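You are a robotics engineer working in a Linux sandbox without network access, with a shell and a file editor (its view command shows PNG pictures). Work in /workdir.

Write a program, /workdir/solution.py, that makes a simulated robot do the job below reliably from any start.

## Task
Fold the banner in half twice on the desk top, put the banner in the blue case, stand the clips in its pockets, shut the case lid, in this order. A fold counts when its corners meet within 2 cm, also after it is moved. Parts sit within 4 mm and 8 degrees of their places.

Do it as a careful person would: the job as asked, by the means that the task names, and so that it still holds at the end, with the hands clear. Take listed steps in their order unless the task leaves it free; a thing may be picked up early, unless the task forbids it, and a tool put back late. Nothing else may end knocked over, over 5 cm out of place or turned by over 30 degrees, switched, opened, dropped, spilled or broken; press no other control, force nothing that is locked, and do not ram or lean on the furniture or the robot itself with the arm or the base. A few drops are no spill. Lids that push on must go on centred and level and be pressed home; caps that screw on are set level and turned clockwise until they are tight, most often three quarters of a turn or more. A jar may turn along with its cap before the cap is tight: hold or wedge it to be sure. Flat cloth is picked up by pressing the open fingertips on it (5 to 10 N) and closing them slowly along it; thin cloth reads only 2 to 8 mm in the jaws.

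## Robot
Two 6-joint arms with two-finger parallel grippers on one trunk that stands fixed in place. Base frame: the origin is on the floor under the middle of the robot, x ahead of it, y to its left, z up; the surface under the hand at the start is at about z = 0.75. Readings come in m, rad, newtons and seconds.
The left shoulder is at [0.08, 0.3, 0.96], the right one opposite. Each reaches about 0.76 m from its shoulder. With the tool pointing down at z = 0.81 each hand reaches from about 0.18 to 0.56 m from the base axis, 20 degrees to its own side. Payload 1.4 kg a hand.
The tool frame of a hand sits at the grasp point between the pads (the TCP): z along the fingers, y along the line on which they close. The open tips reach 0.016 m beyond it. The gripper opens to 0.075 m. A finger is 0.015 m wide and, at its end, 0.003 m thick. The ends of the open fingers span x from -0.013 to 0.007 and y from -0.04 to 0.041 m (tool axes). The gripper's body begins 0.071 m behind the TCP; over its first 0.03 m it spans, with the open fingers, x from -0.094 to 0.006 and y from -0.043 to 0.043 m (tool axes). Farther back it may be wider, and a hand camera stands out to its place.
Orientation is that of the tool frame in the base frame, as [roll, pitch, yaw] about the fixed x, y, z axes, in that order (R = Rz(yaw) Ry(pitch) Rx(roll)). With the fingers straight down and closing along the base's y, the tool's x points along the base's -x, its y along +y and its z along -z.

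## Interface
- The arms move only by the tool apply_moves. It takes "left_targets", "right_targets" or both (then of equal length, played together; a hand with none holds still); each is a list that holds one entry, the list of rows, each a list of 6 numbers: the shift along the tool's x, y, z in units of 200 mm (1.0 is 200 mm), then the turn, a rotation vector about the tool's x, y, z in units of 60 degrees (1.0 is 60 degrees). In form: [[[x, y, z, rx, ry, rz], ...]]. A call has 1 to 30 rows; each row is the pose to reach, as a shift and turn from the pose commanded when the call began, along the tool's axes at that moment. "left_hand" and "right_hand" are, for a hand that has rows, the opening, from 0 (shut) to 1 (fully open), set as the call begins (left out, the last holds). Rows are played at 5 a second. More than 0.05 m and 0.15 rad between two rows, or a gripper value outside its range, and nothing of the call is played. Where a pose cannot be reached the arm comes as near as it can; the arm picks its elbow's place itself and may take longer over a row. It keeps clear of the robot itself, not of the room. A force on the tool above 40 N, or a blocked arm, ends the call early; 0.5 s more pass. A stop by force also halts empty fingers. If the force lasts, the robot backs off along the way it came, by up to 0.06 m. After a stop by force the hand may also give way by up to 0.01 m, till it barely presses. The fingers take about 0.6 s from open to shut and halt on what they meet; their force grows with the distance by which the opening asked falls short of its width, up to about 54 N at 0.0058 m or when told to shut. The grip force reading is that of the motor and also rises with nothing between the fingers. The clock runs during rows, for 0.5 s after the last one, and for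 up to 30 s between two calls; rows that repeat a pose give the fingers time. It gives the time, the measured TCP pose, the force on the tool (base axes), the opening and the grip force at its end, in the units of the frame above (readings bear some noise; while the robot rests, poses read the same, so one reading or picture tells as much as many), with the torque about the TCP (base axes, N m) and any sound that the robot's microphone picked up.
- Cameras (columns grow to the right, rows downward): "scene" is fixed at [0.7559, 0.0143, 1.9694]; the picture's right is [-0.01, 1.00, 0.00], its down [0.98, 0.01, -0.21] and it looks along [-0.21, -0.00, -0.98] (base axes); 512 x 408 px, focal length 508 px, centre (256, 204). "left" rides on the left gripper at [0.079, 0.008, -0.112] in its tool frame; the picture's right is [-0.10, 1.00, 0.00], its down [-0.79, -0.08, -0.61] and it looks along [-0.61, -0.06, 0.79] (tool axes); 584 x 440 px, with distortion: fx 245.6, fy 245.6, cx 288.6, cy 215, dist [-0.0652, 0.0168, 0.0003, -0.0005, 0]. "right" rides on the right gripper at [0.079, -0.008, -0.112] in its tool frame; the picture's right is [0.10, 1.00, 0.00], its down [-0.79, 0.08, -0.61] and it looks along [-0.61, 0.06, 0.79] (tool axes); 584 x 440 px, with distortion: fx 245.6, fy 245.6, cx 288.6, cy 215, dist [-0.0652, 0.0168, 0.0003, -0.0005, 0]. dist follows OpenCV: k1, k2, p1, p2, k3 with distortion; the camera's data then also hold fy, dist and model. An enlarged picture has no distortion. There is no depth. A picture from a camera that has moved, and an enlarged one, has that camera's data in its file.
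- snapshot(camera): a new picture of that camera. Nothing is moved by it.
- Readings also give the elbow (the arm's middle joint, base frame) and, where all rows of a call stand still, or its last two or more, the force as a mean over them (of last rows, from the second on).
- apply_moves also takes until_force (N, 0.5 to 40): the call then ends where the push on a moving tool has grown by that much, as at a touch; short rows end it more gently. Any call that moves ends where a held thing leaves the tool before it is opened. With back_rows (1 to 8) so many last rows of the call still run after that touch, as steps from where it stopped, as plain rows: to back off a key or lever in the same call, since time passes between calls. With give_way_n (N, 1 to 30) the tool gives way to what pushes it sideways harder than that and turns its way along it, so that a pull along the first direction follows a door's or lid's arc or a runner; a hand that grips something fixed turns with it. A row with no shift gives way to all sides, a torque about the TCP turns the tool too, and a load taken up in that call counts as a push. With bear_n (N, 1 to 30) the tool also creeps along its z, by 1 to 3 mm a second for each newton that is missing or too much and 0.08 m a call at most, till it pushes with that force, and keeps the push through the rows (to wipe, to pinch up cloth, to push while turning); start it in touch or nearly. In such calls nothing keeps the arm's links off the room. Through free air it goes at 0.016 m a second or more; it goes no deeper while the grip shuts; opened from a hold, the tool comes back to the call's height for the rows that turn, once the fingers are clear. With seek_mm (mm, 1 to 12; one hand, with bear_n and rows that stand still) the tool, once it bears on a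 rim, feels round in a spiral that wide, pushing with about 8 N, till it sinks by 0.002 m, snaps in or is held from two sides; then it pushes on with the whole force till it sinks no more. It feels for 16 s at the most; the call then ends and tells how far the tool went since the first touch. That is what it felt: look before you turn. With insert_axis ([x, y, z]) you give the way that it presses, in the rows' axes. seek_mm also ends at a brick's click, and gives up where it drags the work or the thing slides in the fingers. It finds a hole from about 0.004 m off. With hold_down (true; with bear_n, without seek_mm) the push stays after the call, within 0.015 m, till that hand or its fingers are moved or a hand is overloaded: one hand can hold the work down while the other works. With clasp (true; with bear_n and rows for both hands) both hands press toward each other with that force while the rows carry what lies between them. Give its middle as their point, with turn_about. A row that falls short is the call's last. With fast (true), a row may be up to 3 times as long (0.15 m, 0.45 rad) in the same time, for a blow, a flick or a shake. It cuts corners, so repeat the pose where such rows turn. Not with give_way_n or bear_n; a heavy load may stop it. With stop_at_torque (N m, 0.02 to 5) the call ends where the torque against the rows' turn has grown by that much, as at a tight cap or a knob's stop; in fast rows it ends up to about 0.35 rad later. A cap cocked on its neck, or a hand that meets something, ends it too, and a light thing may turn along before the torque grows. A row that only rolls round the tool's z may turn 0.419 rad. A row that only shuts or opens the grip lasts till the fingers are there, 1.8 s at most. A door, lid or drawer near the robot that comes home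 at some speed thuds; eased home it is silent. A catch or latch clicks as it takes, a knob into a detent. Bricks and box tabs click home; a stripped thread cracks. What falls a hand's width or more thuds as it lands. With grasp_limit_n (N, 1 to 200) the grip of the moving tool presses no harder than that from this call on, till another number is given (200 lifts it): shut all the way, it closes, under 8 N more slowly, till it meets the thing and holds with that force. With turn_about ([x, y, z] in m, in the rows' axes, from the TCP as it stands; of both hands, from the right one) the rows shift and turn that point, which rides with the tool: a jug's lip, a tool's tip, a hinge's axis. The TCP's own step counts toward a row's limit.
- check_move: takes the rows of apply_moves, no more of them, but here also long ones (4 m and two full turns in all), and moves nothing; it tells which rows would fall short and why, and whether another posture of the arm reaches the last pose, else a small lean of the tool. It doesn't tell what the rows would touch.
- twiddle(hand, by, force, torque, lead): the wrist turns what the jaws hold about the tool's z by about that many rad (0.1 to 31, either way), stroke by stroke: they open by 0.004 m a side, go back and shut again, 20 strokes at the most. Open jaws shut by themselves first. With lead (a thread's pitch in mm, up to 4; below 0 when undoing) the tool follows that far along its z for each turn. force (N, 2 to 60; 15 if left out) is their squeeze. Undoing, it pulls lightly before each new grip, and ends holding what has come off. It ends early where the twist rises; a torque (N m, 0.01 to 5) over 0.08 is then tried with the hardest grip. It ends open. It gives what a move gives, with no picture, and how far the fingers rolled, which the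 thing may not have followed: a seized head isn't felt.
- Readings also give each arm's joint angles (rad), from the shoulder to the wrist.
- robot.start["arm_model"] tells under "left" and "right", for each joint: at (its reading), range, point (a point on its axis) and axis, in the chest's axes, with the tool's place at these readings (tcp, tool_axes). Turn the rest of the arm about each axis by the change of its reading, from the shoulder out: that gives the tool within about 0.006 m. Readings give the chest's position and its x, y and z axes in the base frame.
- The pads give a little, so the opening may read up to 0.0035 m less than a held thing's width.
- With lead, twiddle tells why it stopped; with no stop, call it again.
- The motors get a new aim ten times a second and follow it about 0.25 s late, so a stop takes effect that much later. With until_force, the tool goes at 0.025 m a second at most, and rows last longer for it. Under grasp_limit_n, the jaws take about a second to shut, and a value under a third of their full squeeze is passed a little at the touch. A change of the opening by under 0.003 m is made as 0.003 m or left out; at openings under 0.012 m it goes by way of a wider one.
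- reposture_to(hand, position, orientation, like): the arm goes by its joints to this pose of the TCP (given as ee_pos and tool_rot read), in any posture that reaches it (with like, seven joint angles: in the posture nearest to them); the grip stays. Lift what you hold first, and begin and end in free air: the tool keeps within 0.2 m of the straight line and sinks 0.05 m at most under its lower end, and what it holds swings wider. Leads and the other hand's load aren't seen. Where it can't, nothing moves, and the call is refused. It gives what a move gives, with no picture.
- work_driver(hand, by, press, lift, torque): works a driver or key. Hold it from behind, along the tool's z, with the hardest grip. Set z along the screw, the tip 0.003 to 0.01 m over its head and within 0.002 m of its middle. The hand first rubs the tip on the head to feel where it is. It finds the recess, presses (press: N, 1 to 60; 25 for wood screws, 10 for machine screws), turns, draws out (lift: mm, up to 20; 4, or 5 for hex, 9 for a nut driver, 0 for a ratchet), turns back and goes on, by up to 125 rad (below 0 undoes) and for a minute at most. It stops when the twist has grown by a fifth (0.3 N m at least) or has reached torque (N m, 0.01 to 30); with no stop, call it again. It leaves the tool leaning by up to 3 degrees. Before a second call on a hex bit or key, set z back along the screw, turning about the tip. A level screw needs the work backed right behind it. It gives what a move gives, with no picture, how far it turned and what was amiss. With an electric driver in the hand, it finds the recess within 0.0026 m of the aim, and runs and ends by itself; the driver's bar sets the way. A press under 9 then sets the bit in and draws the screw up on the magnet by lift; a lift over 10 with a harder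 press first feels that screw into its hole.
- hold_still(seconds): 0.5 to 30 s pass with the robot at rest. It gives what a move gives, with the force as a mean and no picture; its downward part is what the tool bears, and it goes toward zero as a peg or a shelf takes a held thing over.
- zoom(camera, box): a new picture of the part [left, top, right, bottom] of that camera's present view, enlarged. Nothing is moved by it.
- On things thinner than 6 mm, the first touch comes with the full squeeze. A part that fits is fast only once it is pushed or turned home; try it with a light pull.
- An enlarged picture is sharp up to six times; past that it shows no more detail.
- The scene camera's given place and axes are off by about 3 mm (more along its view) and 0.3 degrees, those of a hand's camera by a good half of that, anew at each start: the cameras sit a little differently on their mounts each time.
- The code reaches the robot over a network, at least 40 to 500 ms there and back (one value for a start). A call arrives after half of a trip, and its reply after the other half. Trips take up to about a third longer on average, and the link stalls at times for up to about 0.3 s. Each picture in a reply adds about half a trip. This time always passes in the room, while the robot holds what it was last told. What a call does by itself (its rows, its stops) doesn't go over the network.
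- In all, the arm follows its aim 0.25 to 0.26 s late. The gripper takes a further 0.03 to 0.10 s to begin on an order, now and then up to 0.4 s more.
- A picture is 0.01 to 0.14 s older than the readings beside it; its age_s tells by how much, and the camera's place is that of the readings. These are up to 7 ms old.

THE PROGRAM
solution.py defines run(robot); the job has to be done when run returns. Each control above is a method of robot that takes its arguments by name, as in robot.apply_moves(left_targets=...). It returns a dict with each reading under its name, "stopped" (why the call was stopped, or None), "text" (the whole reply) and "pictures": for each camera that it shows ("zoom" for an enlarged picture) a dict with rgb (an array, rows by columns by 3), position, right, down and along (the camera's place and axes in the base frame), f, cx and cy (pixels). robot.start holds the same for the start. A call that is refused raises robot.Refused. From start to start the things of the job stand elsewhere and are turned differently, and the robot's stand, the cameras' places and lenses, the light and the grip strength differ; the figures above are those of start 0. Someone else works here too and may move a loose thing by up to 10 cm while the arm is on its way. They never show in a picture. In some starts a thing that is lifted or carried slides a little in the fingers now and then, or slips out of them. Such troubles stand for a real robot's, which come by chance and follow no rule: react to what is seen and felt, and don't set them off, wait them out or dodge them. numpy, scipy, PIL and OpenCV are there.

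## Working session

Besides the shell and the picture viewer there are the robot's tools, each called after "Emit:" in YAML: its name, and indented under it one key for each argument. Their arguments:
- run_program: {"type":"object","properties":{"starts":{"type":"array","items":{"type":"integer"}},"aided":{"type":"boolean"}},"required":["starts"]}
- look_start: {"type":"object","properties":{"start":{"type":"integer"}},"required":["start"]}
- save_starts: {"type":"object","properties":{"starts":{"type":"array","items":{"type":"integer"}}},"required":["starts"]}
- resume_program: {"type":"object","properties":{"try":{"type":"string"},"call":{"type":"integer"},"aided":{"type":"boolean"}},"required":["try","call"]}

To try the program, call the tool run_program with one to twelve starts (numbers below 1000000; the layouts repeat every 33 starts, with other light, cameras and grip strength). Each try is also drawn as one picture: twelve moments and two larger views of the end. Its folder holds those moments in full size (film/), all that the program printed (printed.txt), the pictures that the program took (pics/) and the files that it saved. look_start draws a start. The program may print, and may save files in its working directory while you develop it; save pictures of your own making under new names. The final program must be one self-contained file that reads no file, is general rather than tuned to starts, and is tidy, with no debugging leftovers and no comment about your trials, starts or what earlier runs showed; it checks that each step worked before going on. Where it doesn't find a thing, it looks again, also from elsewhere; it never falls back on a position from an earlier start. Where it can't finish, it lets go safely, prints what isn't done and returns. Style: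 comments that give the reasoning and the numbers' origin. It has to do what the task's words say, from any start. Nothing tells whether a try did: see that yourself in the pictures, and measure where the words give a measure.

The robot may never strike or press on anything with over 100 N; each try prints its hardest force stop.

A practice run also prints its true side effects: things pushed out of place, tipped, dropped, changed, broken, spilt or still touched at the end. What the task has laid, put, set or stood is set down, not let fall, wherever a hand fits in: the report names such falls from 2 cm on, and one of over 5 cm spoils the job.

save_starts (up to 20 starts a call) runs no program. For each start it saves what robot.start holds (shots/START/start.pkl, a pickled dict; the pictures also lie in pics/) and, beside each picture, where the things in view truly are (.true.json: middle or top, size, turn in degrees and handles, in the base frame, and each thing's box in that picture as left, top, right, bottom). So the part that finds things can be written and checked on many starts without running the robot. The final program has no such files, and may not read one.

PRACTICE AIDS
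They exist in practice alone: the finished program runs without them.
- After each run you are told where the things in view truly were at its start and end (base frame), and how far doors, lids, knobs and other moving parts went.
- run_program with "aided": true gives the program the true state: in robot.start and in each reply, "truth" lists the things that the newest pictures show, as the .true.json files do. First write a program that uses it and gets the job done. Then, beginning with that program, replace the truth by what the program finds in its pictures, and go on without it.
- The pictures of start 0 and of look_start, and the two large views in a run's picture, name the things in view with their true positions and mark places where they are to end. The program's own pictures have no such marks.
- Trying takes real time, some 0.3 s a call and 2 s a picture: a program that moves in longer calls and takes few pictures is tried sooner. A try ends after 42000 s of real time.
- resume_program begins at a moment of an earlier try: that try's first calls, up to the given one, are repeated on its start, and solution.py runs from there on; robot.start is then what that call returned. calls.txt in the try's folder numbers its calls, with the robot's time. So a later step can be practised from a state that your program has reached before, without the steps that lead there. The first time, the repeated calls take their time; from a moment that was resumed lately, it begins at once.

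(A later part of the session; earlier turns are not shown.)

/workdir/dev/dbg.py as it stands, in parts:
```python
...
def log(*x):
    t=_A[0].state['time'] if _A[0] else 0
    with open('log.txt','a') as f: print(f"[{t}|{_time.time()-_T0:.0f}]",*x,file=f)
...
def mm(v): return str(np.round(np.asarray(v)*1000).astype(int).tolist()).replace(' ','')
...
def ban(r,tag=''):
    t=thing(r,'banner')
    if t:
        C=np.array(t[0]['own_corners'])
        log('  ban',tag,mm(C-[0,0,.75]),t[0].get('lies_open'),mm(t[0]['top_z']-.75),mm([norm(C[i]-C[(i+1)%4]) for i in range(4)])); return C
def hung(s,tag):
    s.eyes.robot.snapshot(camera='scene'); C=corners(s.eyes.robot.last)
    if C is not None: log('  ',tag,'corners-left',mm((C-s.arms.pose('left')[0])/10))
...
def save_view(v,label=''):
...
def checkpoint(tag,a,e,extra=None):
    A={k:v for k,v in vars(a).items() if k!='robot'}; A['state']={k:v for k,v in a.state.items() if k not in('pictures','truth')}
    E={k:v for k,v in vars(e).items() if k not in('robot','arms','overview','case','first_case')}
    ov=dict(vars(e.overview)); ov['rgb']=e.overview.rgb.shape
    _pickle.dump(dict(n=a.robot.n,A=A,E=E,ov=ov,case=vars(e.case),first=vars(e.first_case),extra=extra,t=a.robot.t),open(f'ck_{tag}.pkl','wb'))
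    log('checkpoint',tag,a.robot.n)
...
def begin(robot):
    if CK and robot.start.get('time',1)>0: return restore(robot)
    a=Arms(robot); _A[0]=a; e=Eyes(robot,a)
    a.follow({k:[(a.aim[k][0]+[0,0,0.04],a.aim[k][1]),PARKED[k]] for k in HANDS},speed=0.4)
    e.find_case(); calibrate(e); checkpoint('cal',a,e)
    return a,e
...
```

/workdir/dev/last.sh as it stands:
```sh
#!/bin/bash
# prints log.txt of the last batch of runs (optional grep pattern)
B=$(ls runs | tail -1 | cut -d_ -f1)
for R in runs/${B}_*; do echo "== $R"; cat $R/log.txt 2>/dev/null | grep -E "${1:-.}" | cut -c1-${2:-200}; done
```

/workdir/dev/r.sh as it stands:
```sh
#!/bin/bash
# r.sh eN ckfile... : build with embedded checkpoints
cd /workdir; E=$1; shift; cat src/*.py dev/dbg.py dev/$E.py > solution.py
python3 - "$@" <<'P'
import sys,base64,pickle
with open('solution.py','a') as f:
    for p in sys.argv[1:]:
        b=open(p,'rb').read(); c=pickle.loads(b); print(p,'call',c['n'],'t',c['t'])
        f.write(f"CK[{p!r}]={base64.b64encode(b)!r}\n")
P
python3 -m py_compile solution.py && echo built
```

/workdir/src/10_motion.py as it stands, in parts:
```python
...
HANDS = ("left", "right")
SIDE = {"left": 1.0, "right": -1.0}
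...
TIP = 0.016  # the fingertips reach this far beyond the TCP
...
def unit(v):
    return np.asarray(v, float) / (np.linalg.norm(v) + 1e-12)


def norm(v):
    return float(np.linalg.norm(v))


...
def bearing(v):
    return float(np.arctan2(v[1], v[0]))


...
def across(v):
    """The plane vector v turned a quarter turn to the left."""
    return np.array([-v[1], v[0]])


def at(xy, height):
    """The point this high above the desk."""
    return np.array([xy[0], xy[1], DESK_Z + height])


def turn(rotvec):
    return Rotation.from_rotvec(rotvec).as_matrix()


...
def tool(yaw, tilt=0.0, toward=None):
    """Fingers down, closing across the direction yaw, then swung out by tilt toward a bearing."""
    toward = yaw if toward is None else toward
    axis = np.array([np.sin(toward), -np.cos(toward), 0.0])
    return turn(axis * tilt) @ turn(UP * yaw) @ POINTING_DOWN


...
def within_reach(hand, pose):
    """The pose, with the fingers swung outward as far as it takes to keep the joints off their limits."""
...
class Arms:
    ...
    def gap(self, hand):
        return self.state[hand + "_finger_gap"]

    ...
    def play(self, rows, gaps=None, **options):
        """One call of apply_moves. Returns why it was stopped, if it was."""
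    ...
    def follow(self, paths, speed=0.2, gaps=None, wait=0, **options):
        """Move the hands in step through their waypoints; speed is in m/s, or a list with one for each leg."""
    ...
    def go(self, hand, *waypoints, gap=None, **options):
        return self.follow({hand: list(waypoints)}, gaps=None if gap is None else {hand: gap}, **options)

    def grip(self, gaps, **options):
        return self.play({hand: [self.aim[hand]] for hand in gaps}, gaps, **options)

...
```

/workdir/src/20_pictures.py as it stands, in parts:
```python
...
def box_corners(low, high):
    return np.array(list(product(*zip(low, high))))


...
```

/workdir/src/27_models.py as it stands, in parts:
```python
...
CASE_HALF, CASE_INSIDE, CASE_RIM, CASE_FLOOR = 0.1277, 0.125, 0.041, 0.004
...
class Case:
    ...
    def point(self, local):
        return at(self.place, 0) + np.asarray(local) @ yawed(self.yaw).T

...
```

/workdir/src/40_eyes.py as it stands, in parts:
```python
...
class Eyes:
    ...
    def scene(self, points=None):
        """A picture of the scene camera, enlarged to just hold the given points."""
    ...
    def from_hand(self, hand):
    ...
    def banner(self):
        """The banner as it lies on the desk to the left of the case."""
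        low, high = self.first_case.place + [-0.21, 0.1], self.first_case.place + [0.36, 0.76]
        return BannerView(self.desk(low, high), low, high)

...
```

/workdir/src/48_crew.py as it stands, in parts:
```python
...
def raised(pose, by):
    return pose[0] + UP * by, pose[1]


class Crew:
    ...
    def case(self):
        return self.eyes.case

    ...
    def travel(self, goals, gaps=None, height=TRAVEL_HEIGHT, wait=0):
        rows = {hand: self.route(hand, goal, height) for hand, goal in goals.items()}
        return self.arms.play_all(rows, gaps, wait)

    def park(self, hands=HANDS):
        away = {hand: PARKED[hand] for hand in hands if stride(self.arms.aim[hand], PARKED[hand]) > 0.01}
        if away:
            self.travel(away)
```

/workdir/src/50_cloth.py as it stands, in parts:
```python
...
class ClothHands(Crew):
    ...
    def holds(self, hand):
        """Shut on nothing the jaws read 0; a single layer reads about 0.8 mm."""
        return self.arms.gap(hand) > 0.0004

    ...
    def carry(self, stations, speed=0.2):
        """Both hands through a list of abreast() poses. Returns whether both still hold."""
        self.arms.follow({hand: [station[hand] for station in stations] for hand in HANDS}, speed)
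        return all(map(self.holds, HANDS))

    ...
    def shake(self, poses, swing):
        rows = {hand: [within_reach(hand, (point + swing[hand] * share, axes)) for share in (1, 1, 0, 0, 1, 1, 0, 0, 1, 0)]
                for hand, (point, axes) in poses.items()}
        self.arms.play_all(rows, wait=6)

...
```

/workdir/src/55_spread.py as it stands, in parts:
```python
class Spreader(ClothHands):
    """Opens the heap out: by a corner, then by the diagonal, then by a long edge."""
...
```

```bash
cd /workdir
cat > dev/e12.py <<'E'
def truth(s,tag,view=True):
    v=s.eyes.banner()
    if view: save_view(v,tag)
    s.view=v
    return ban(s.eyes.robot.last,tag)
class Scoop:
    def __init__(s,hand,edge,inward,yaw,tilt=0.0,opening=0.04,outside=0.006,stack=0.001):
        s.hand,s.opening,s.inward=hand,opening,inward
        s.place=edge+(opening/2-outside)*inward; s.reach=opening-outside
        s.level=tool(yaw,tilt); s.axes=turn(np.append(-across(inward),0)*stack/opening)@s.level
    def pose(s,rise,shift=(0,0)): return at(s.place+shift,rise)-TIP*s.axes[:,2],s.axes
def tipinfo(a,p):
    q,R=a.pose(p.hand); t=q+TIP*R[:,2]; y=R[:,1]*np.sign(R[:2,1]@p.inward)
    return f"{p.hand[0]} in {1000*(t[:2]-p.place)@p.inward:.0f} side {1000*(t[:2]-p.place)@across(p.inward):.0f} z {1000*(t[2]-.75):.1f} lean {np.degrees(y[2]):.1f} gap {a.gap(p.hand)}"
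def scoop(s,ps,depth=0.02,pics=True):
    a=s.arms; e=s.eyes
    s.travel({p.hand:p.pose(0.04) for p in ps},{p.hand:p.opening for p in ps},height=0.09)
    a.follow({p.hand:[p.pose(0.012)] for p in ps},0.1,wait=1)
    sh={p.hand:(p.pose(0.012)[0]-a.pose(p.hand)[0])[:2] for p in ps}
    a.follow({p.hand:[p.pose(-depth,sh[p.hand])] for p in ps},0.07)
    log(' press',[tipinfo(a,p) for p in ps])
    if pics: [e.from_hand(p.hand) for p in ps]
    for share in (0.5,1.0):
        a.play({p.hand:[p.pose(-depth,sh[p.hand]+p.inward*p.opening/2*share)] for p in ps},{p.hand:p.opening*(1-share) for p in ps},grasp_limit_n=30)
        log(' close',[tipinfo(a,p) for p in ps])
        if pics and share<1: [e.from_hand(p.hand) for p in ps]
    a.follow({p.hand:[p.pose(0.03,p.inward*p.opening/2)] for p in ps},0.12)
    log(' up',[tipinfo(a,p) for p in ps])
    if pics: [e.from_hand(p.hand) for p in ps]; ban(e.robot.last,'lifted')
    return all(s.holds(p.hand) for p in ps)
def tips_pose(hand,xy,h,R):
    R=within_reach(hand,(at(xy,h)-TIP*R[:,2],R))[1]
    return at(xy,h)-TIP*R[:,2],R
def release(s,hands,gap=0.06):
    a=s.arms
    for h in hands: s.eyes.from_hand(h); p,R=a.pose(h); log(' tips',h[0],mm(p+TIP*R[:,2]-[0,0,.75]),'aim',mm(a.aim[h][0]+TIP*a.aim[h][1][:,2]-[0,0,.75]))
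    ban(s.eyes.robot.last,'down')
    a.grip(dict.fromkeys(hands,gap))
    a.follow({h:[raised(a.aim[h],0.05)] for h in hands},0.1)
    for h in hands: s.eyes.from_hand(h)
    s.park()
def near_pair(C): return sorted(sorted(C,key=lambda c:c[2]+c[0])[:2],key=lambda c:-c[1])
def corner_fold(s):
    a=s.arms; C=truth(s,'flat'); L,R=[c[:2] for c in near_pair(C)]
    along=unit(L-R); back=-across(along); d0=unit(back-along); d1=unit(back+along)
    p=Scoop('left',L,d0,bearing(d0)+np.pi/2)
    if not scoop(s,[p]): return
    A,B=L+p.reach*d0,R+p.reach*d1
    def st(u): return tips_pose('left',A+(B-A)*(1-np.cos(u))/2+0.02*back*np.sin(u),0.005+0.14*np.sin(u),tool(bearing(d0)+np.pi/2-u/2))
    a.go('left',*[st(u) for u in np.radians([20,45,70,90,110,135,155])],speed=0.15); s.eyes.from_hand('left')
    a.go('left',*[st(u) for u in np.radians([168,180])],speed=0.06)
    release(s,['left'])
    C=truth(s,'corner'); checkpoint('corner',a,s.eyes,(R,along))
    return R,along
def double_fold(s,R,along):
    a=s.arms; e=s.eyes; back=-across(along)
    C=truth(s,'',False); pair=sorted(C,key=lambda c:norm(c[:2]-R))[:2]; log('PAIR',mm(pair[1]-pair[0]))
    R=R+along*max((c[:2]-R)@along for c in pair)+back*min((c[:2]-R)@back for c in pair)
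    line=s.view.line; M=line[np.argmax((line-R)@unit(along-1.5*back)-10*(norm(along)*np.abs((line-R)@back)>0.05))]; log('M',mm(M),mm(norm(M-R)))
    ps=[Scoop('left',M-0.018*along,back,bearing(-along),0.35,stack=0.003),Scoop('right',R+0.018*along,back,bearing(along),0.35,stack=0.003)]
    if not scoop(s,ps): return
    G={'left':tool(-np.pi/2,0.35),'right':tool(np.pi/2,0.35)}
    span=norm(ps[0].place-ps[1].place); mid=s.case.place[1]+CASE_HALF+0.11+span/2
    def ab(x,h,sp): return {k:tips_pose(k,(x,mid+SIDE[k]*sp/2),h,G[k]) for k in HANDS}
    x=s.edge+0.005
    if not s.carry([ab(s.edge+0.12,0.2,span-0.01),ab(x,0.33,span-0.01)],0.25): return
    s.carry([ab(x,0.33,span+0.005)],0.1); log('span',mm(s.span()),mm(span)); hung(s,'hang'); e.from_hand('left')
    s.shake({h:a.aim[h] for h in HANDS},{h:np.array([0.05,0,-0.03]) for h in HANDS}); hung(s,'shaken'); e.from_hand('left'); e.from_hand('right')
    s.carry([ab(x,0.3,span),ab(x+0.11,0.235,span),ab(s.edge+0.26,0.11,span),ab(s.edge+0.3,0.09,span)],0.17)
    C=truth(s,'laid'); checkpoint('laid',a,e,(span,G))
    for h in HANDS: e.from_hand(h)
    pair=sorted(C,key=lambda c:c[2])[:2]; log('TRAIL',mm(pair[1]-pair[0])); T=(pair[0]+pair[1])[:2]/2
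    along=np.array([0,1.]); back=-across(along)
    def st(out,h): return {k:tips_pose(k,T+out*back+along*(0.018+(span-0.003)*(k=='left')),h,G[k]) for k in HANDS}
    s.carry([st(.15,.09),st(.10,.075),st(.065,.05)],0.1)
    for h in HANDS: e.from_hand(h)
    s.carry([st(.04,.025),st(.032,.008)],0.05)
    release(s,HANDS,0.05)
    C=truth(s,'fold2'); checkpoint('fold2',a,e); log('FOLD2',mm(C-C.mean(0)))
    return np.linalg.norm(C-C.mean(0),axis=1).max()<0.05
def stow(s,off=0.06):
    a=s.arms; e=s.eyes; C=truth(s,'',False); c=np.array([C[:,0].mean(),C[:,1].min()])
    box=cv2.boxPoints(cv2.minAreaRect(s.view.line.astype(np.float32))); d=[unit(box[1]-box[0]),unit(box[2]-box[1])]; along=max(d,key=lambda u:abs(u[1])); along=along*np.sign(along[1]); back=-across(along)
    p=Scoop('right',c+off*back,along,bearing(back),0.0,opening=0.05,outside=0.008,stack=0.006)
    if not scoop(s,[p]): return
    def st(y,h): return tips_pose('right',s.case.point([-0.045+off,y,0])[:2],h,tool(s.case.yaw))
    a.go('right',st(0.19,0.06),st(0.14,0.085),st(0.03,0.085),speed=0.08); e.from_hand('right'); e.banner(); ban(e.robot.last,'over')
    a.go('right',st(-0.075,0.085),speed=0.08); e.from_hand('right')
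    a.go('right',st(-0.085,0.05),st(-0.07,0.02),st(-0.066,0.013),speed=0.05)
    release(s,['right'],0.05)
    e.scene(e.case.point(box_corners([-0.15,-0.15,0],[0.15,0.2,0.05]))); C=ban(e.robot.last,'stowed'); log('STOWED',mm(C-C.mean(0)))
def main(robot):
    a,e=begin(robot); s=Spreader(a,e)
    r=corner_fold(s)
    r and double_fold(s,*r) and stow(s)
E
dev/r.sh e12 runs/016_start0/ck_edge.pkl; sed -n 99,103p runs/016_start0/calls.txt; cat dev/mock.py | head -90
```

```text
runs/016_start0/ck_edge.pkl call 101 t 184.9
built
99 180.6 s apply_moves
100 184.9 s apply_moves
101 185.2 s zoom
102 188.4 s apply_moves
103 189.8 s apply_moves
"""kinematic mock: python3 dev/mock.py START  (runs solution.py)"""
import sys,os,pickle,json,time
os.makedirs('/tmp/mock',exist_ok=True)
exec(open('/workdir/solution.py').read())
np.set_printoptions(precision=3,suppress=True,linewidth=200)
class Mock:
    class Refused(Exception): pass
    def __init__(s,n,clipsonly=False):
        s.start=pickle.load(open(f'/workdir/shots/{n}/start.pkl','rb'))
        T=json.load(open(f'/workdir/shots/{n}/pics/000_scene.true.json'))['things']; s.start['truth']=T
        l=[x for x in T if x['name']=='case lid'][0]; s.case=Case(l['pivot'][0]-.131,l['pivot'][1],0)
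        s.clips=[[np.array([*x['centre'][:2],.75]),yawed(np.radians(x['yaw']))] for x in T if 'clip' in x['name']]
        s.cmd={h:(np.array(s.start[h+'_ee_pos']),Rotation.from_euler('xyz',s.start[h+'_tool_rot']).as_matrix()) for h in HANDS}
        s.q={h:joints_for(h,*s.cmd[h])[0] for h in HANDS}; s.gap={h:.075 for h in HANDS}; s.held={}; s.t=0
        s.cam={}
        for h in HANDS:
            p=s.start['pictures'][h]; o,R=s.cmd[h]; s.cam[h]=(R.T@(np.array(p['position'])-o),[R.T@np.array(p[k]) for k in('right','down','along')])
        s.o=s.case.place+[-.175,0]; s.stage=0; s.minclear=1
        s.polys=[[(.12,.47),(.18,.48),(.25,.53),(.33,.5),(.33,.38),(.2,.4),(.17,.45)],[(.12,.24),(.17,.3),(.15,.5),(.07,.5),(.06,.32)],
                 [(.26,.2),(.26,.68),(.03,.53),(.08,.44),(.03,.36)],[(.04,.19),(.3,.22),(.3,.56),(.04,.59)],[(.04,.19),(.34,.19),(.34,.59),(.04,.59)],[(.04,.19),(.19,.19),(.19,.59),(.04,.59)],[(.04,.19),(.19,.19),(.19,.39),(.04,.39)],[(.13,-.1),(.28,-.1),(.28,.1),(.13,.1)]]
    def poly(s): return np.array(s.polys[min(s.stage,len(s.polys)-1)])+s.o
    def state(s):
        r=dict(time=round(s.t,1),stopped=None,text='',pictures={})
        for h in HANDS:
            p,R=pose_for(h,s.q[h]); r.update({h+'_ee_pos':p.tolist(),h+'_tool_rot':Rotation.from_matrix(R).as_euler('xyz').tolist(),h+'_finger_gap':s.gap[h],h+'_force':[0,0,0],h+'_elbow':arm_spheres(h,(p,R))[0][0].tolist()})
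        return r
    def hold_still(s,seconds): s.t+=seconds; return s.state()
    def apply_moves(s,**k):
        n=0
        for h in HANDS:
            p,R=pose_for(h,s.q[h])
            if h+'_hand' in k:
                assert h+'_targets' in k
                g=k[h+'_hand']*.075
                if g==0 and s.gap[h]>0.001 and h not in s.held:
                    near=[c for c in s.clips if norm(c[0]+[0,0,.025]-p)<.03]
                    if near: c=near[0]; s.held[h]=(c,R.T@(c[0]-p),R.T@c[1]); s.gap[h]=.024
                    elif p[2]<.79: s.held[h]='cloth'; s.gap[h]=.002; s.stage+= s.stage==0
                    elif norm(p-s.case.on_lid(.27))<.02: s.held[h]='lid'; s.gap[h]=.048
                    else: s.gap[h]=0
                elif g>0:
                    if s.held.pop(h,None)=='cloth' and 'cloth' not in s.held.values(): s.stage+=1+(s.stage==3)
                    s.gap[h]=g
            if h+'_targets' in k:
                rows=np.array(k[h+'_targets'][0]); assert 1<=len(rows)<=30 and n in(0,len(rows)); n=len(rows); o,A=s.cmd[h]; last=(o,A)
                for r in rows:
                    pose=(o+A@r[:3]*.2,A@turn(r[3:]*np.pi/3))
                    if stride(last,pose)>(.15 if k.get('fast') else .05): raise s.Refused('row too long')
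                    last=pose; q=joints_for(h,*pose)[0]; s.q[h]=np.clip(s.q[h],q-JOINT_DRAG/.8,q+JOINT_DRAG/.8); now=pose_for(h,s.q[h])
                    if s.held.get(h)=='lid': v=s.case.local(now[0])-HINGE; s.case.lid=np.arctan2(v[2],-v[0])
                    c=s.case.clearance(h,now,False)
                    if c<0.01 and s.held.get(h)!='lid' and s.case.lid>1: log('MOCK near lid',h,round(c,3),now[0].round(3))
                    low=arm_spheres(h,now); z=(low[0][:,2]-low[1])[[5,6,7,8,9,14,15]].min()
                    if z<.757: log('MOCK low',h,round(z,3))
                s.cmd[h]=last
                if isinstance(s.held.get(h),tuple): c,dp,dR=s.held[h]; p,R=pose_for(h,s.q[h]); c[0],c[1]=p+R@dp,R@dR
        a,b=(arm_spheres(h,pose_for(h,s.q[h])) for h in HANDS); d=(np.linalg.norm(a[0][:,None]-b[0],axis=-1)-a[1][:,None]-b[1]).min()
        if d<0.01: log('MOCK arms near',round(d,3))
        s.t+=.2*n+.7; return s.state()
    def render(s,pic,shape):
        pic=dict(pic,rgb=np.zeros(shape+(3,),np.uint8)); c=Camera(pic)
        px=np.stack(np.meshgrid(np.arange(shape[1]),np.arange(shape[0])),-1).reshape(-1,2); rays=c.rays(px)
        rgb=np.tile([150.,135,110],(len(px),1)); depth=np.full(len(px),np.inf)
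        parts=[(s.case.solid(),[(150,150,160),(50,95,190)])]+[(CLIP.placed(*k),[0,(210,110,45)]) for k in s.clips]
        parts.append((Solid.of([([-.28,-.025,-.002],[-.258,.025,.002],1)],.01).placed(s.case.point(HINGE),turn([0,s.case.lid,0])),[0,(210,110,45)]))
        for so,col in parts:
            P=c.pixels(so.edges()[0]); m=((px>P.min(0)-9)&(px<P.max(0)+9)).all(1); i=np.flatnonzero(m)
            if len(i)==0: continue
            pa,d=so.trace(c.position,rays[i]); hit=d<depth[i]
            for v in (0,1): rgb[i[hit&(pa==v)]]=col[v]
            depth[i[hit]]=d[hit]
        m=np.zeros(shape,np.uint8); P=s.poly(); P=np.vstack([np.linspace(a,b,9) for a,b in zip(P,np.roll(P,-1,0))]); cv2.fillPoly(m,[(c.pixels([at(p,.003) for p in P])*8).round().astype(np.int32)],1,shift=3)
        rgb[(m.ravel()>0)&((depth==np.inf)|(s.stage>=7))]=(85,50,140)
        pic['rgb']=cv2.GaussianBlur(rgb.reshape(shape+(3,)),(0,0),.7).astype(np.uint8); return pic
    def reply(s,k,pic):
        s.t+=.2; P=s.poly()
        return dict(time=round(s.t,1),pictures={k:pic},stopped=None,text='',truth=[dict(name='banner',own_corners=[at(p,0).round(3).tolist() for p in (P[[0,0,3,3]] if s.stage==5 else P[[0]*4] if s.stage==6 else P[:4])],lies_open=0,top_z=0)]+[dict(name='clip',centre=c[0].round(4).tolist(),yaw=round(np.degrees(bearing(c[1][:,0]))),tilt=0) for c in s.clips])
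    def snapshot(s,camera):
        pic=dict(s.start['pictures'][camera])
        if camera!='scene':
            p,R=pose_for(camera,s.q[camera]); o,ax=s.cam[camera]; pic.update(position=p+R@o,right=R@ax[0],down=R@ax[1],along=R@ax[2])
        return s.reply(camera,s.render(pic,pic['rgb'].shape[:2]))
    def zoom(s,camera,box):
        p=dict(s.start['pictures']['scene']); k=min(512/(box[2]-box[0]),408/(box[3]-box[1]))
        p['f']*=k; p['cx']=(p['cx']-box[0])*k; p['cy']=(p['cy']-box[1])*k
        if 'fy' in p: p['fy']*=k
        return s.reply('zoom',s.render(p,(int(k*(box[3]-box[1])),int(k*(box[2]-box[0])))))
_sp=ClothHands.span; ClothHands.span=lambda s:min(_sp(s),0.45 if s.arms.robot.r.stage<2 else 0.355)
n=int(sys.argv[1]); os.makedirs(f'/tmp/mock/{n}',exist_ok=True); os.chdir(f'/tmp/mock/{n}'); os.system('rm -f log.txt view*')
run(Mock(n)); print(open('log.txt').read() if os.path.exists('log.txt') else '')
```

```bash
cd /workdir && sed -i 's/^run(Mock(n)); /M=Mock(n); M.stage=int(sys.argv[2]) if len(sys.argv)>2 else 0\nrun(M); /' dev/mock.py && timeout 500 python3 dev/mock.py 0 4 | cut -c1-170 | tail -60
```

```text
[1.9|1] case [ 0.435 -0.315  0.   ] 0.98 [np.float64(0.98), np.float64(0.29), np.float64(0.19), np.float64(0.36), np.float64(0.12), np.float64(0.14)]
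[1.9|1] cal scene [-0.4  0.7  0. ] [-0.03 -0.02  0.01] 0.98
[4.4|2] cal right [ 0.3 -0.7 -0. ] [0.05 0.02 0.  ] 1.0
[6.9|3] cal right [-0.1  0.3  0. ] [-0.01 -0.01 -0.02] 1.0
[10.0|3] cal right [ 0.1  0.1 -0. ] [-0.02 -0.05  0.  ] 1.0
[15.4|3] cal left [-0.1 -0.6 -0. ] [ 0.04 -0.02  0.07] 1.0
[17.3|4] cal left [0.1 0.1 0. ] [-0.11 -0.04 -0.02] 0.99
[19.2|4] cal left [-1.9 -0.1 -1.6] [-0.13 -0.16  0.15] 0.96
[22.3|4] checkpoint cal 18
[22.3|4]   ban flat [[300,-125,0],[600,-125,0],[600,275,0],[300,275,0]] 0 -750 [300,400,300,400]
[27.0|4]  press ['l in 0 side 0 z -18.6 lean 1.6 gap 0.04']
[28.1|5]  close ['l in 9 side -1 z -19.5 lean 1.5 gap 0.02']
[29.2|5]  close ['l in 19 side -1 z -19.4 lean 1.6 gap 0.002']
[30.5|5]  up ['l in 19 side -1 z 28.3 lean 1.2 gap 0.002']
[30.5|5]   ban lifted [[300,-125,0],[600,-125,0],[600,275,0],[300,275,0]] 0 -750 [300,400,300,400]
[37.5|5]  tips l [325,-102,8] aim [324,-101,5]
[37.5|5]   ban down [[300,-125,0],[600,-125,0],[600,275,0],[300,275,0]] 0 -750 [300,400,300,400]
[43.6|6]   ban corner [[300,-125,0],[300,-125,0],[300,275,0],[300,275,0]] 0 -750 [0,400,0,400]
[43.6|6] checkpoint corner 37
[43.6|6]   ban  [[300,-125,0],[300,-125,0],[300,275,0],[300,275,0]] 0 -750 [0,400,0,400]
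[43.6|6] PAIR [0,0,0]
[43.6|6] M [301,275] 400
[49.7|6]  press ['l in 0 side -0 z -18.5 lean 4.6 gap 0.04', 'r in 0 side 0 z -18.2 lean 4.6 gap 0.04']
[51.0|7]  close ['l in 8 side -0 z -19.4 lean 4.4 gap 0.02', 'r in 8 side -0 z -19.2 lean 4.5 gap 0.02']
[52.3|8]  close ['l in 18 side -0 z -19.4 lean 4.4 gap 0.002', 'r in 18 side -0 z -19.2 lean 4.5 gap 0.002']
[53.6|8]  up ['l in 18 side 0 z 28.2 lean 4.0 gap 0.002', 'r in 18 side -1 z 27.9 lean 4.0 gap 0.002']
[53.6|9]   ban lifted [[300,-125,0],[300,-125,0],[300,275,0],[300,275,0]] 0 -750 [0,400,0,400]
[57.4|9] span 355 364
[57.4|9]    hang corners-left [[4,-42,-34],[4,-42,-34],[4,-2,-34],[4,-2,-34]]
[61.7|10]    shaken corners-left [[4,-42,-34],[4,-42,-34],[4,-2,-34],[4,-2,-34]]
[66.0|10]   ban laid [[300,-125,0],[300,-125,0],[300,275,0],[300,275,0]] 0 -750 [0,400,0,400]
[66.0|10] checkpoint laid 60
[66.0|11] TRAIL [0,0,0]
[72.0|12]  tips l [334,254,10] aim [332,254,8]
[72.0|13]  tips r [334,-106,10] aim [332,-107,8]
[72.0|13]   ban down [[300,-125,0],[300,-125,0],[300,275,0],[300,275,0]] 0 -750 [0,400,0,400]
[78.3|14]   ban fold2 [[300,-125,0],[300,-125,0],[300,-125,0],[300,-125,0]] 0 -750 [0,0,0,0]
[78.3|14] checkpoint fold2 74
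[78.3|14] FOLD2 [[0,0,0],[0,0,0],[0,0,0],[0,0,0]]
[78.3|14]   ban  [[300,-125,0],[300,-125,0],[300,-125,0],[300,-125,0]] 0 -750 [0,0,0,0]
[83.6|14]  press ['r in 0 side -0 z -18.0 lean 6.9 gap 0.05']
[84.7|15]  close ['r in 12 side 1 z -19.2 lean 7.0 gap 0.025']
[85.8|15]  close ['r in 25 side 1 z -19.1 lean 7.0 gap 0.002']
[87.1|15]  up ['r in 25 side 2 z 27.8 lean 6.8 gap 0.002']
[87.1|15]   ban lifted [[300,-125,0],[300,-125,0],[300,-125,0],[300,-125,0]] 0 -750 [0,0,0,0]
[91.6|16]   ban over [[300,-125,0],[300,-125,0],[300,-125,0],[300,-125,0]] 0 -750 [0,0,0,0]
[96.8|18]  tips r [451,-381,15] aim [450,-381,13]
[96.8|18]   ban down [[300,-125,0],[300,-125,0],[300,-125,0],[300,-125,0]] 0 -750 [0,0,0,0]
[101.5|19]   ban stowed [[390,-415,0],[540,-415,0],[540,-215,0],[390,-215,0]] 0 -750 [150,200,150,200]
[101.5|19] STOWED [[-75,-100,0],[75,-100,0],[75,100,0],[-75,100,0]]
```

Emit:
resume_program:
  try: "016_start0"
  call: 101

```text
start 0: the program ran to its end; ended at 186 s after 1 calls; force stops 0; side effects: none; picture: runs/017_start0/film.png
truly, at the start (base frame, m): banner middle [0.558, 0.104, 0.769], its own corners [[0.41, 0.13, 0.774], [0.492, 0.093, 0.751], [0.665, 0.091, 0.751], [0.648, 0.201, 0.751]], 28% lying open; desk top top [0.535, 0.01, 0.75], turned -90.0 degrees; banner case top [0.466, -0.315, 0.754], turned -90.0 degrees; orange banner clip middle [0.506, 0.49, 0.765], turned -175.0 degrees; orange banner clip middle [0.563, 0.251, 0.765], turned 34.0 degrees; orange banner clip middle [0.606, 0.327, 0.765], turned -106.0 degrees; orange banner clip middle [0.433, 0.323, 0.765], turned -97.0 degrees; case lid middle [0.601, -0.315, 0.924], turned to 105.0 degrees (shut 0.0, open 105.0); blue case middle [0.435,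 -0.315, 0.772], turned -90.0 degrees
truly, at the end (base frame, m): banner middle [0.472, 0.084, 0.752], its own corners [[0.342, 0.285, 0.767], [0.547, 0.263, 0.751], [0.533, -0.103, 0.752], [0.347, -0.116, 0.751]], 81% lying open; desk top top [0.535, 0.01, 0.75], turned -90.0 degrees; banner case top [0.466, -0.315, 0.754], turned -90.0 degrees; orange banner clip middle [0.506, 0.49, 0.765], turned -175.0 degrees; orange banner clip middle [0.434, 0.558, 0.765], turned 34.0 degrees; orange banner clip middle [0.352, 0.474, 0.765], turned -150.0 degrees; orange banner clip middle [0.349, 0.551, 0.765], turned -139.0 degrees; case lid middle [0.601, -0.315, 0.924], turned to 105.0 degrees (shut 0.0, open 105.0); blue case middle [0.435, -0.315, 0.772], turned -90.0 degrees
truly, parts that move: case lid turns from 0 (shut) to 105 (open) degrees: 105 at the start, 105 to 105 on the way, 105 at the end; right cable flap turns from 0 (shut) to 100 (open) degrees: -0 at the start, -0 to -0 on the way, -0 at the end
```

```bash
cd /workdir; cat runs/017_start0/log.txt | cut -c1-200; ls runs/017_start0; tail -3 runs/017_start0/calls.txt
```

```text
[0|955] restored 101 184.9 185.2
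[184.9|957] Traceback (most recent call last):
  File "solution.py", line 1547, in run
    try: main(Spy(robot))
         ~~~~^^^^^^^^^^^^
  File "solution.py", line 1685, in main
    r=corner_fold(s)
  File "solution.py", line 1635, in corner_fold
    a=s.arms; C=truth(s,'flat'); L,R=[c[:2] for c in near_pair(C)]
                                                     ~~~~~~~~~^^^
  File "solution.py", line 1633, in near_pair
    def near_pair(C): return sorted(sorted(C,key=lambda c:c[2]+c[0])[:2],key=lambda c:-c[1])
                                    ~~~~~~^^^^^^^^^^^^^^^^^^^^^^^^^^
TypeError: 'NoneType' object is not iterable

calls.txt
film
film.png
log.txt
pics
printed.txt
solution.py
view01.jpg
100 184.9 s apply_moves
101 185.2 s zoom
102 185.8 s zoom
```

Emit:
resume_program:
  try: "016_start0"
  call: 101
  aided: true

```text
start 0: the program ran to its end; ended at 291 s after 78 calls; force stops 0; side effects: none; picture: runs/018_start0/film.png
truly, at the start (base frame, m): banner middle [0.558, 0.104, 0.769], its own corners [[0.41, 0.13, 0.774], [0.492, 0.093, 0.751], [0.665, 0.091, 0.751], [0.648, 0.201, 0.751]], 28% lying open; desk top top [0.535, 0.01, 0.75], turned -90.0 degrees; banner case top [0.466, -0.315, 0.754], turned -90.0 degrees; orange banner clip middle [0.506, 0.49, 0.765], turned -175.0 degrees; orange banner clip middle [0.563, 0.251, 0.765], turned 34.0 degrees; orange banner clip middle [0.606, 0.327, 0.765], turned -106.0 degrees; orange banner clip middle [0.433, 0.323, 0.765], turned -97.0 degrees; case lid middle [0.601, -0.315, 0.924], turned to 105.0 degrees (shut 0.0, open 105.0); blue case middle [0.435, -0.315, 0.772], turned -90.0 degrees
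truly, at the end (base frame, m): banner middle [0.434, -0.262, 0.77], its own corners [[0.448, -0.313, 0.761], [0.394, -0.185, 0.751], [0.335, -0.391, 0.765], [0.405, -0.385, 0.756]], 35% lying open; desk top top [0.535, 0.01, 0.75], turned -90.0 degrees; banner case top [0.465, -0.315, 0.754], turned -90.0 degrees; orange banner clip middle [0.506, 0.49, 0.765], turned -175.0 degrees; orange banner clip middle [0.434, 0.558, 0.765], turned 34.0 degrees; orange banner clip middle [0.352, 0.474, 0.765], turned -150.0 degrees; orange banner clip middle [0.349, 0.551, 0.765], turned -139.0 degrees; case lid middle [0.601, -0.315, 0.924], turned to 105.0 degrees (shut 0.0, open 105.0); blue case middle [0.435, -0.315, 0.772], turned -90.0 degrees
truly, parts that move: case lid turns from 0 (shut) to 105 (open) degrees: 105 at the start, 105 to 105 on the way, 105 at the end; right cable flap turns from 0 (shut) to 100 (open) degrees: -0 at the start, -0 to -0 on the way, -0 at the end
```

```bash
cd /workdir; dev/last.sh . 190
```

```text
== runs/018_start0
[0|1] restored 101 184.9 185.2
[184.9|3]   ban flat [[342,285,17],[547,263,1],[533,-103,2],[347,-116,1]] 0.81 32 [207,366,186,401]
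[191.1|25]  press ['l in -3 side -3 z -3.2 lean 1.1 gap 0.0405']
[192.8|45]  close ['l in 7 side -3 z -3.2 lean 1.2 gap 0.0211']
[194.8|69]  close ['l in 22 side -1 z -2.7 lean 2.2 gap 0.0015']
[196.3|83]  up ['l in 25 side 3 z 30.5 lean 2.6 gap 0.0018']
[196.3|87]   ban lifted [[372,271,56],[550,268,1],[533,-102,2],[347,-116,1]] 0.78 56 [186,370,187,392]
[204.6|170]  tips l [369,-91,9] aim [371,-92,5]
[204.6|170]   ban down [[376,-92,29],[398,81,11],[533,-102,2],[347,-116,1]] 0.42 30 [175,228,187,47]
[212.2|214]   ban corner [[367,-108,29],[399,88,10],[533,-102,2],[347,-115,1]] 0.43 33 [200,233,186,35]
[212.2|214] checkpoint corner 120
[212.2|216]   ban  [[367,-108,29],[399,88,10],[533,-102,2],[347,-115,1]] 0.43 33 [200,233,186,35]
[212.2|216] PAIR [20,7,28]
[212.2|216] M [332,65] 174
[219.7|251]  press ['l in -1 side 2 z -0.4 lean 2.6 gap 0.0405', 'r in -2 side -1 z 3.4 lean 2.2 gap 0.0398']
[221.9|271]  close ['l in 12 side -2 z -0.5 lean 3.0 gap 0.0227', 'r in 8 side 2 z 3.3 lean 2.5 gap 0.0213']
[224.0|291]  close ['l in 29 side -10 z -0.4 lean 4.8 gap 0.0139', 'r in 34 side 11 z 4.0 lean 5.9 gap 0.0022']
[225.5|310]  up ['l in 23 side -4 z 31.5 lean 4.6 gap 0.0139', 'r in 27 side 8 z 33.6 lean 5.6 gap 0.0024']
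[225.5|321]   ban lifted [[387,-98,28],[397,92,14],[537,-103,2],[386,-103,30]] 0.39 49 [191,240,154,5]
[230.2|364] span 153 138
[230.2|368]    hang corners-left [[0,-16,-2],[3,-14,-26],[1,-17,-28],[0,-16,-2]]
[235.3|419]    shaken corners-left [[0,-16,-3],[2,-14,-26],[1,-17,-28],[0,-17,-2]]
[240.8|472]   ban laid [[563,-89,89],[378,-95,5],[337,-128,1],[562,-93,92]] 0.4 110 [203,53,245,5]
[240.8|472] checkpoint laid 143
[240.8|485] TRAIL [41,33,4]
[248.1|566]  tips l [390,39,10] aim [390,41,8]
[248.1|575]  tips r [388,-92,9] aim [390,-94,8]
[248.1|575]   ban down [[392,-107,6],[373,-95,5],[326,-126,1],[391,-111,8]] 0.27 47 [22,56,67,5]
[260.9|669]   ban fold2 [[396,-108,3],[371,-97,1],[320,-124,1],[381,-119,2]] 0.28 46 [27,58,61,19]
[260.9|669] checkpoint fold2 157
[260.9|669] FOLD2 [[29,4,1],[4,15,-1],[-47,-12,-1],[14,-7,0]]
[260.9|671]   ban  [[396,-108,3],[371,-97,1],[320,-124,1],[381,-119,2]] 0.28 46 [27,58,61,19]
[267.6|699]  press ['r in 0 side 2 z 2.8 lean 7.5 gap 0.0504']
[269.3|714]  close ['r in -4 side 3 z 1.5 lean 4.3 gap 0.0315']
[271.2|741]  close ['r in 20 side -2 z 1.8 lean 6.4 gap 0.0018']
[273.2|765]  up ['r in 26 side -1 z 26.6 lean 6.9 gap 0.0018']
[273.2|769]   ban lifted [[389,-93,8],[380,-94,1],[329,-123,1],[393,-105,25]] 0.28 43 [11,59,71,21]
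[277.6|823]   ban over [[445,-162,76],[365,-185,7],[297,-216,45],[405,-291,81]] 0.31 96 [108,84,136,135]
[284.1|898]  tips r [448,-384,16] aim [451,-383,13]
[284.1|898]   ban down [[447,-314,13],[394,-185,1],[335,-391,15],[409,-391,15]] 0.34 63 [140,215,74,86]
[290.3|941]   ban stowed [[448,-313,11],[394,-185,1],[335,-391,15],[405,-385,6]] 0.35 63 [139,215,71,84]
[290.3|941] STOWED [[52,6,3],[-2,134,-7],[-60,-73,7],[10,-66,-2]]
```

```bash
cd /workdir && R=runs/018_start0; ls $R/pics | grep -v json | tr '\n' ' '; python3 - <<'P'
import glob,cv2,numpy as np
fs=sorted(f for f in glob.glob('/workdir/runs/018_start0/pics/*.png'))
print(len(fs))
P
cat > dev/ps.py <<'E'
"""ps.py RUN COLS W pattern-list(indices or suffix): contact sheet of a run's pictures -> v/a.png"""
import sys,glob,cv2,numpy as np,os,re
R=sys.argv[1]; cols=int(sys.argv[2]); W=int(sys.argv[3])
if R=='last': R=sorted(os.listdir('/workdir/runs'))[-1]
fs=[]
for r in R.split(','):
    al=sorted(glob.glob(f'/workdir/runs/{r}/pics/*.png'),key=lambda f:int(os.path.basename(f).split('_')[0]))
    for a in sys.argv[4:]:
        m=re.fullmatch(r'(\d+)-(\d+)(\w*)',a)
        if m: fs+=[f for f in al if int(m[1])<=int(os.path.basename(f).split('_')[0])<=int(m[2]) and m[3] in f.split('/')[-1]]
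        elif a.isdigit(): fs+=[f for f in al if int(os.path.basename(f).split('_')[0])==int(a)]
        else: fs+=[f for f in al if re.search(a,os.path.basename(f))]
H=int(W*0.77); ims=[]
for f in fs:
    i=cv2.imread(f)
    if os.environ.get('CROP') and i.shape[1]==584: i=i[110:400,100:480]
    i=cv2.resize(i,(W,H),interpolation=cv2.INTER_AREA); cv2.putText(i,f.split('/')[-3][4:]*(',' in R)+' '+os.path.basename(f)[:-4],(3,12),0,0.45,(0,255,255),1); ims.append(i)
ims+=[ims[0]*0]*(-len(ims)%cols)
cv2.imwrite('/workdir/v/a.png',np.vstack([np.hstack(ims[k:k+cols]) for k in range(0,len(ims),cols)])); print(len(fs))
E
python3 dev/ps.py last 6 330 png
```

```text
129_zoom.png 130_zoom.png 134_left.png 136_left.png 140_left.png 142_left.png 144_left.png 148_left.png 150_zoom.png 151_zoom.png 156_left.png 157_right.png 159_left.png 160_right.png 163_left.png 164_right.png 168_scene.png 169_left.png 171_scene.png 172_left.png 173_right.png 175_zoom.png 176_left.png 177_right.png 179_left.png 180_right.png 183_left.png 184_right.png 187_left.png 188_right.png 190_zoom.png 192_zoom.png 196_right.png 198_right.png 201_right.png 204_right.png 205_zoom.png 207_right.png 209_right.png 212_right.png 214_zoom.png 41
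41
```

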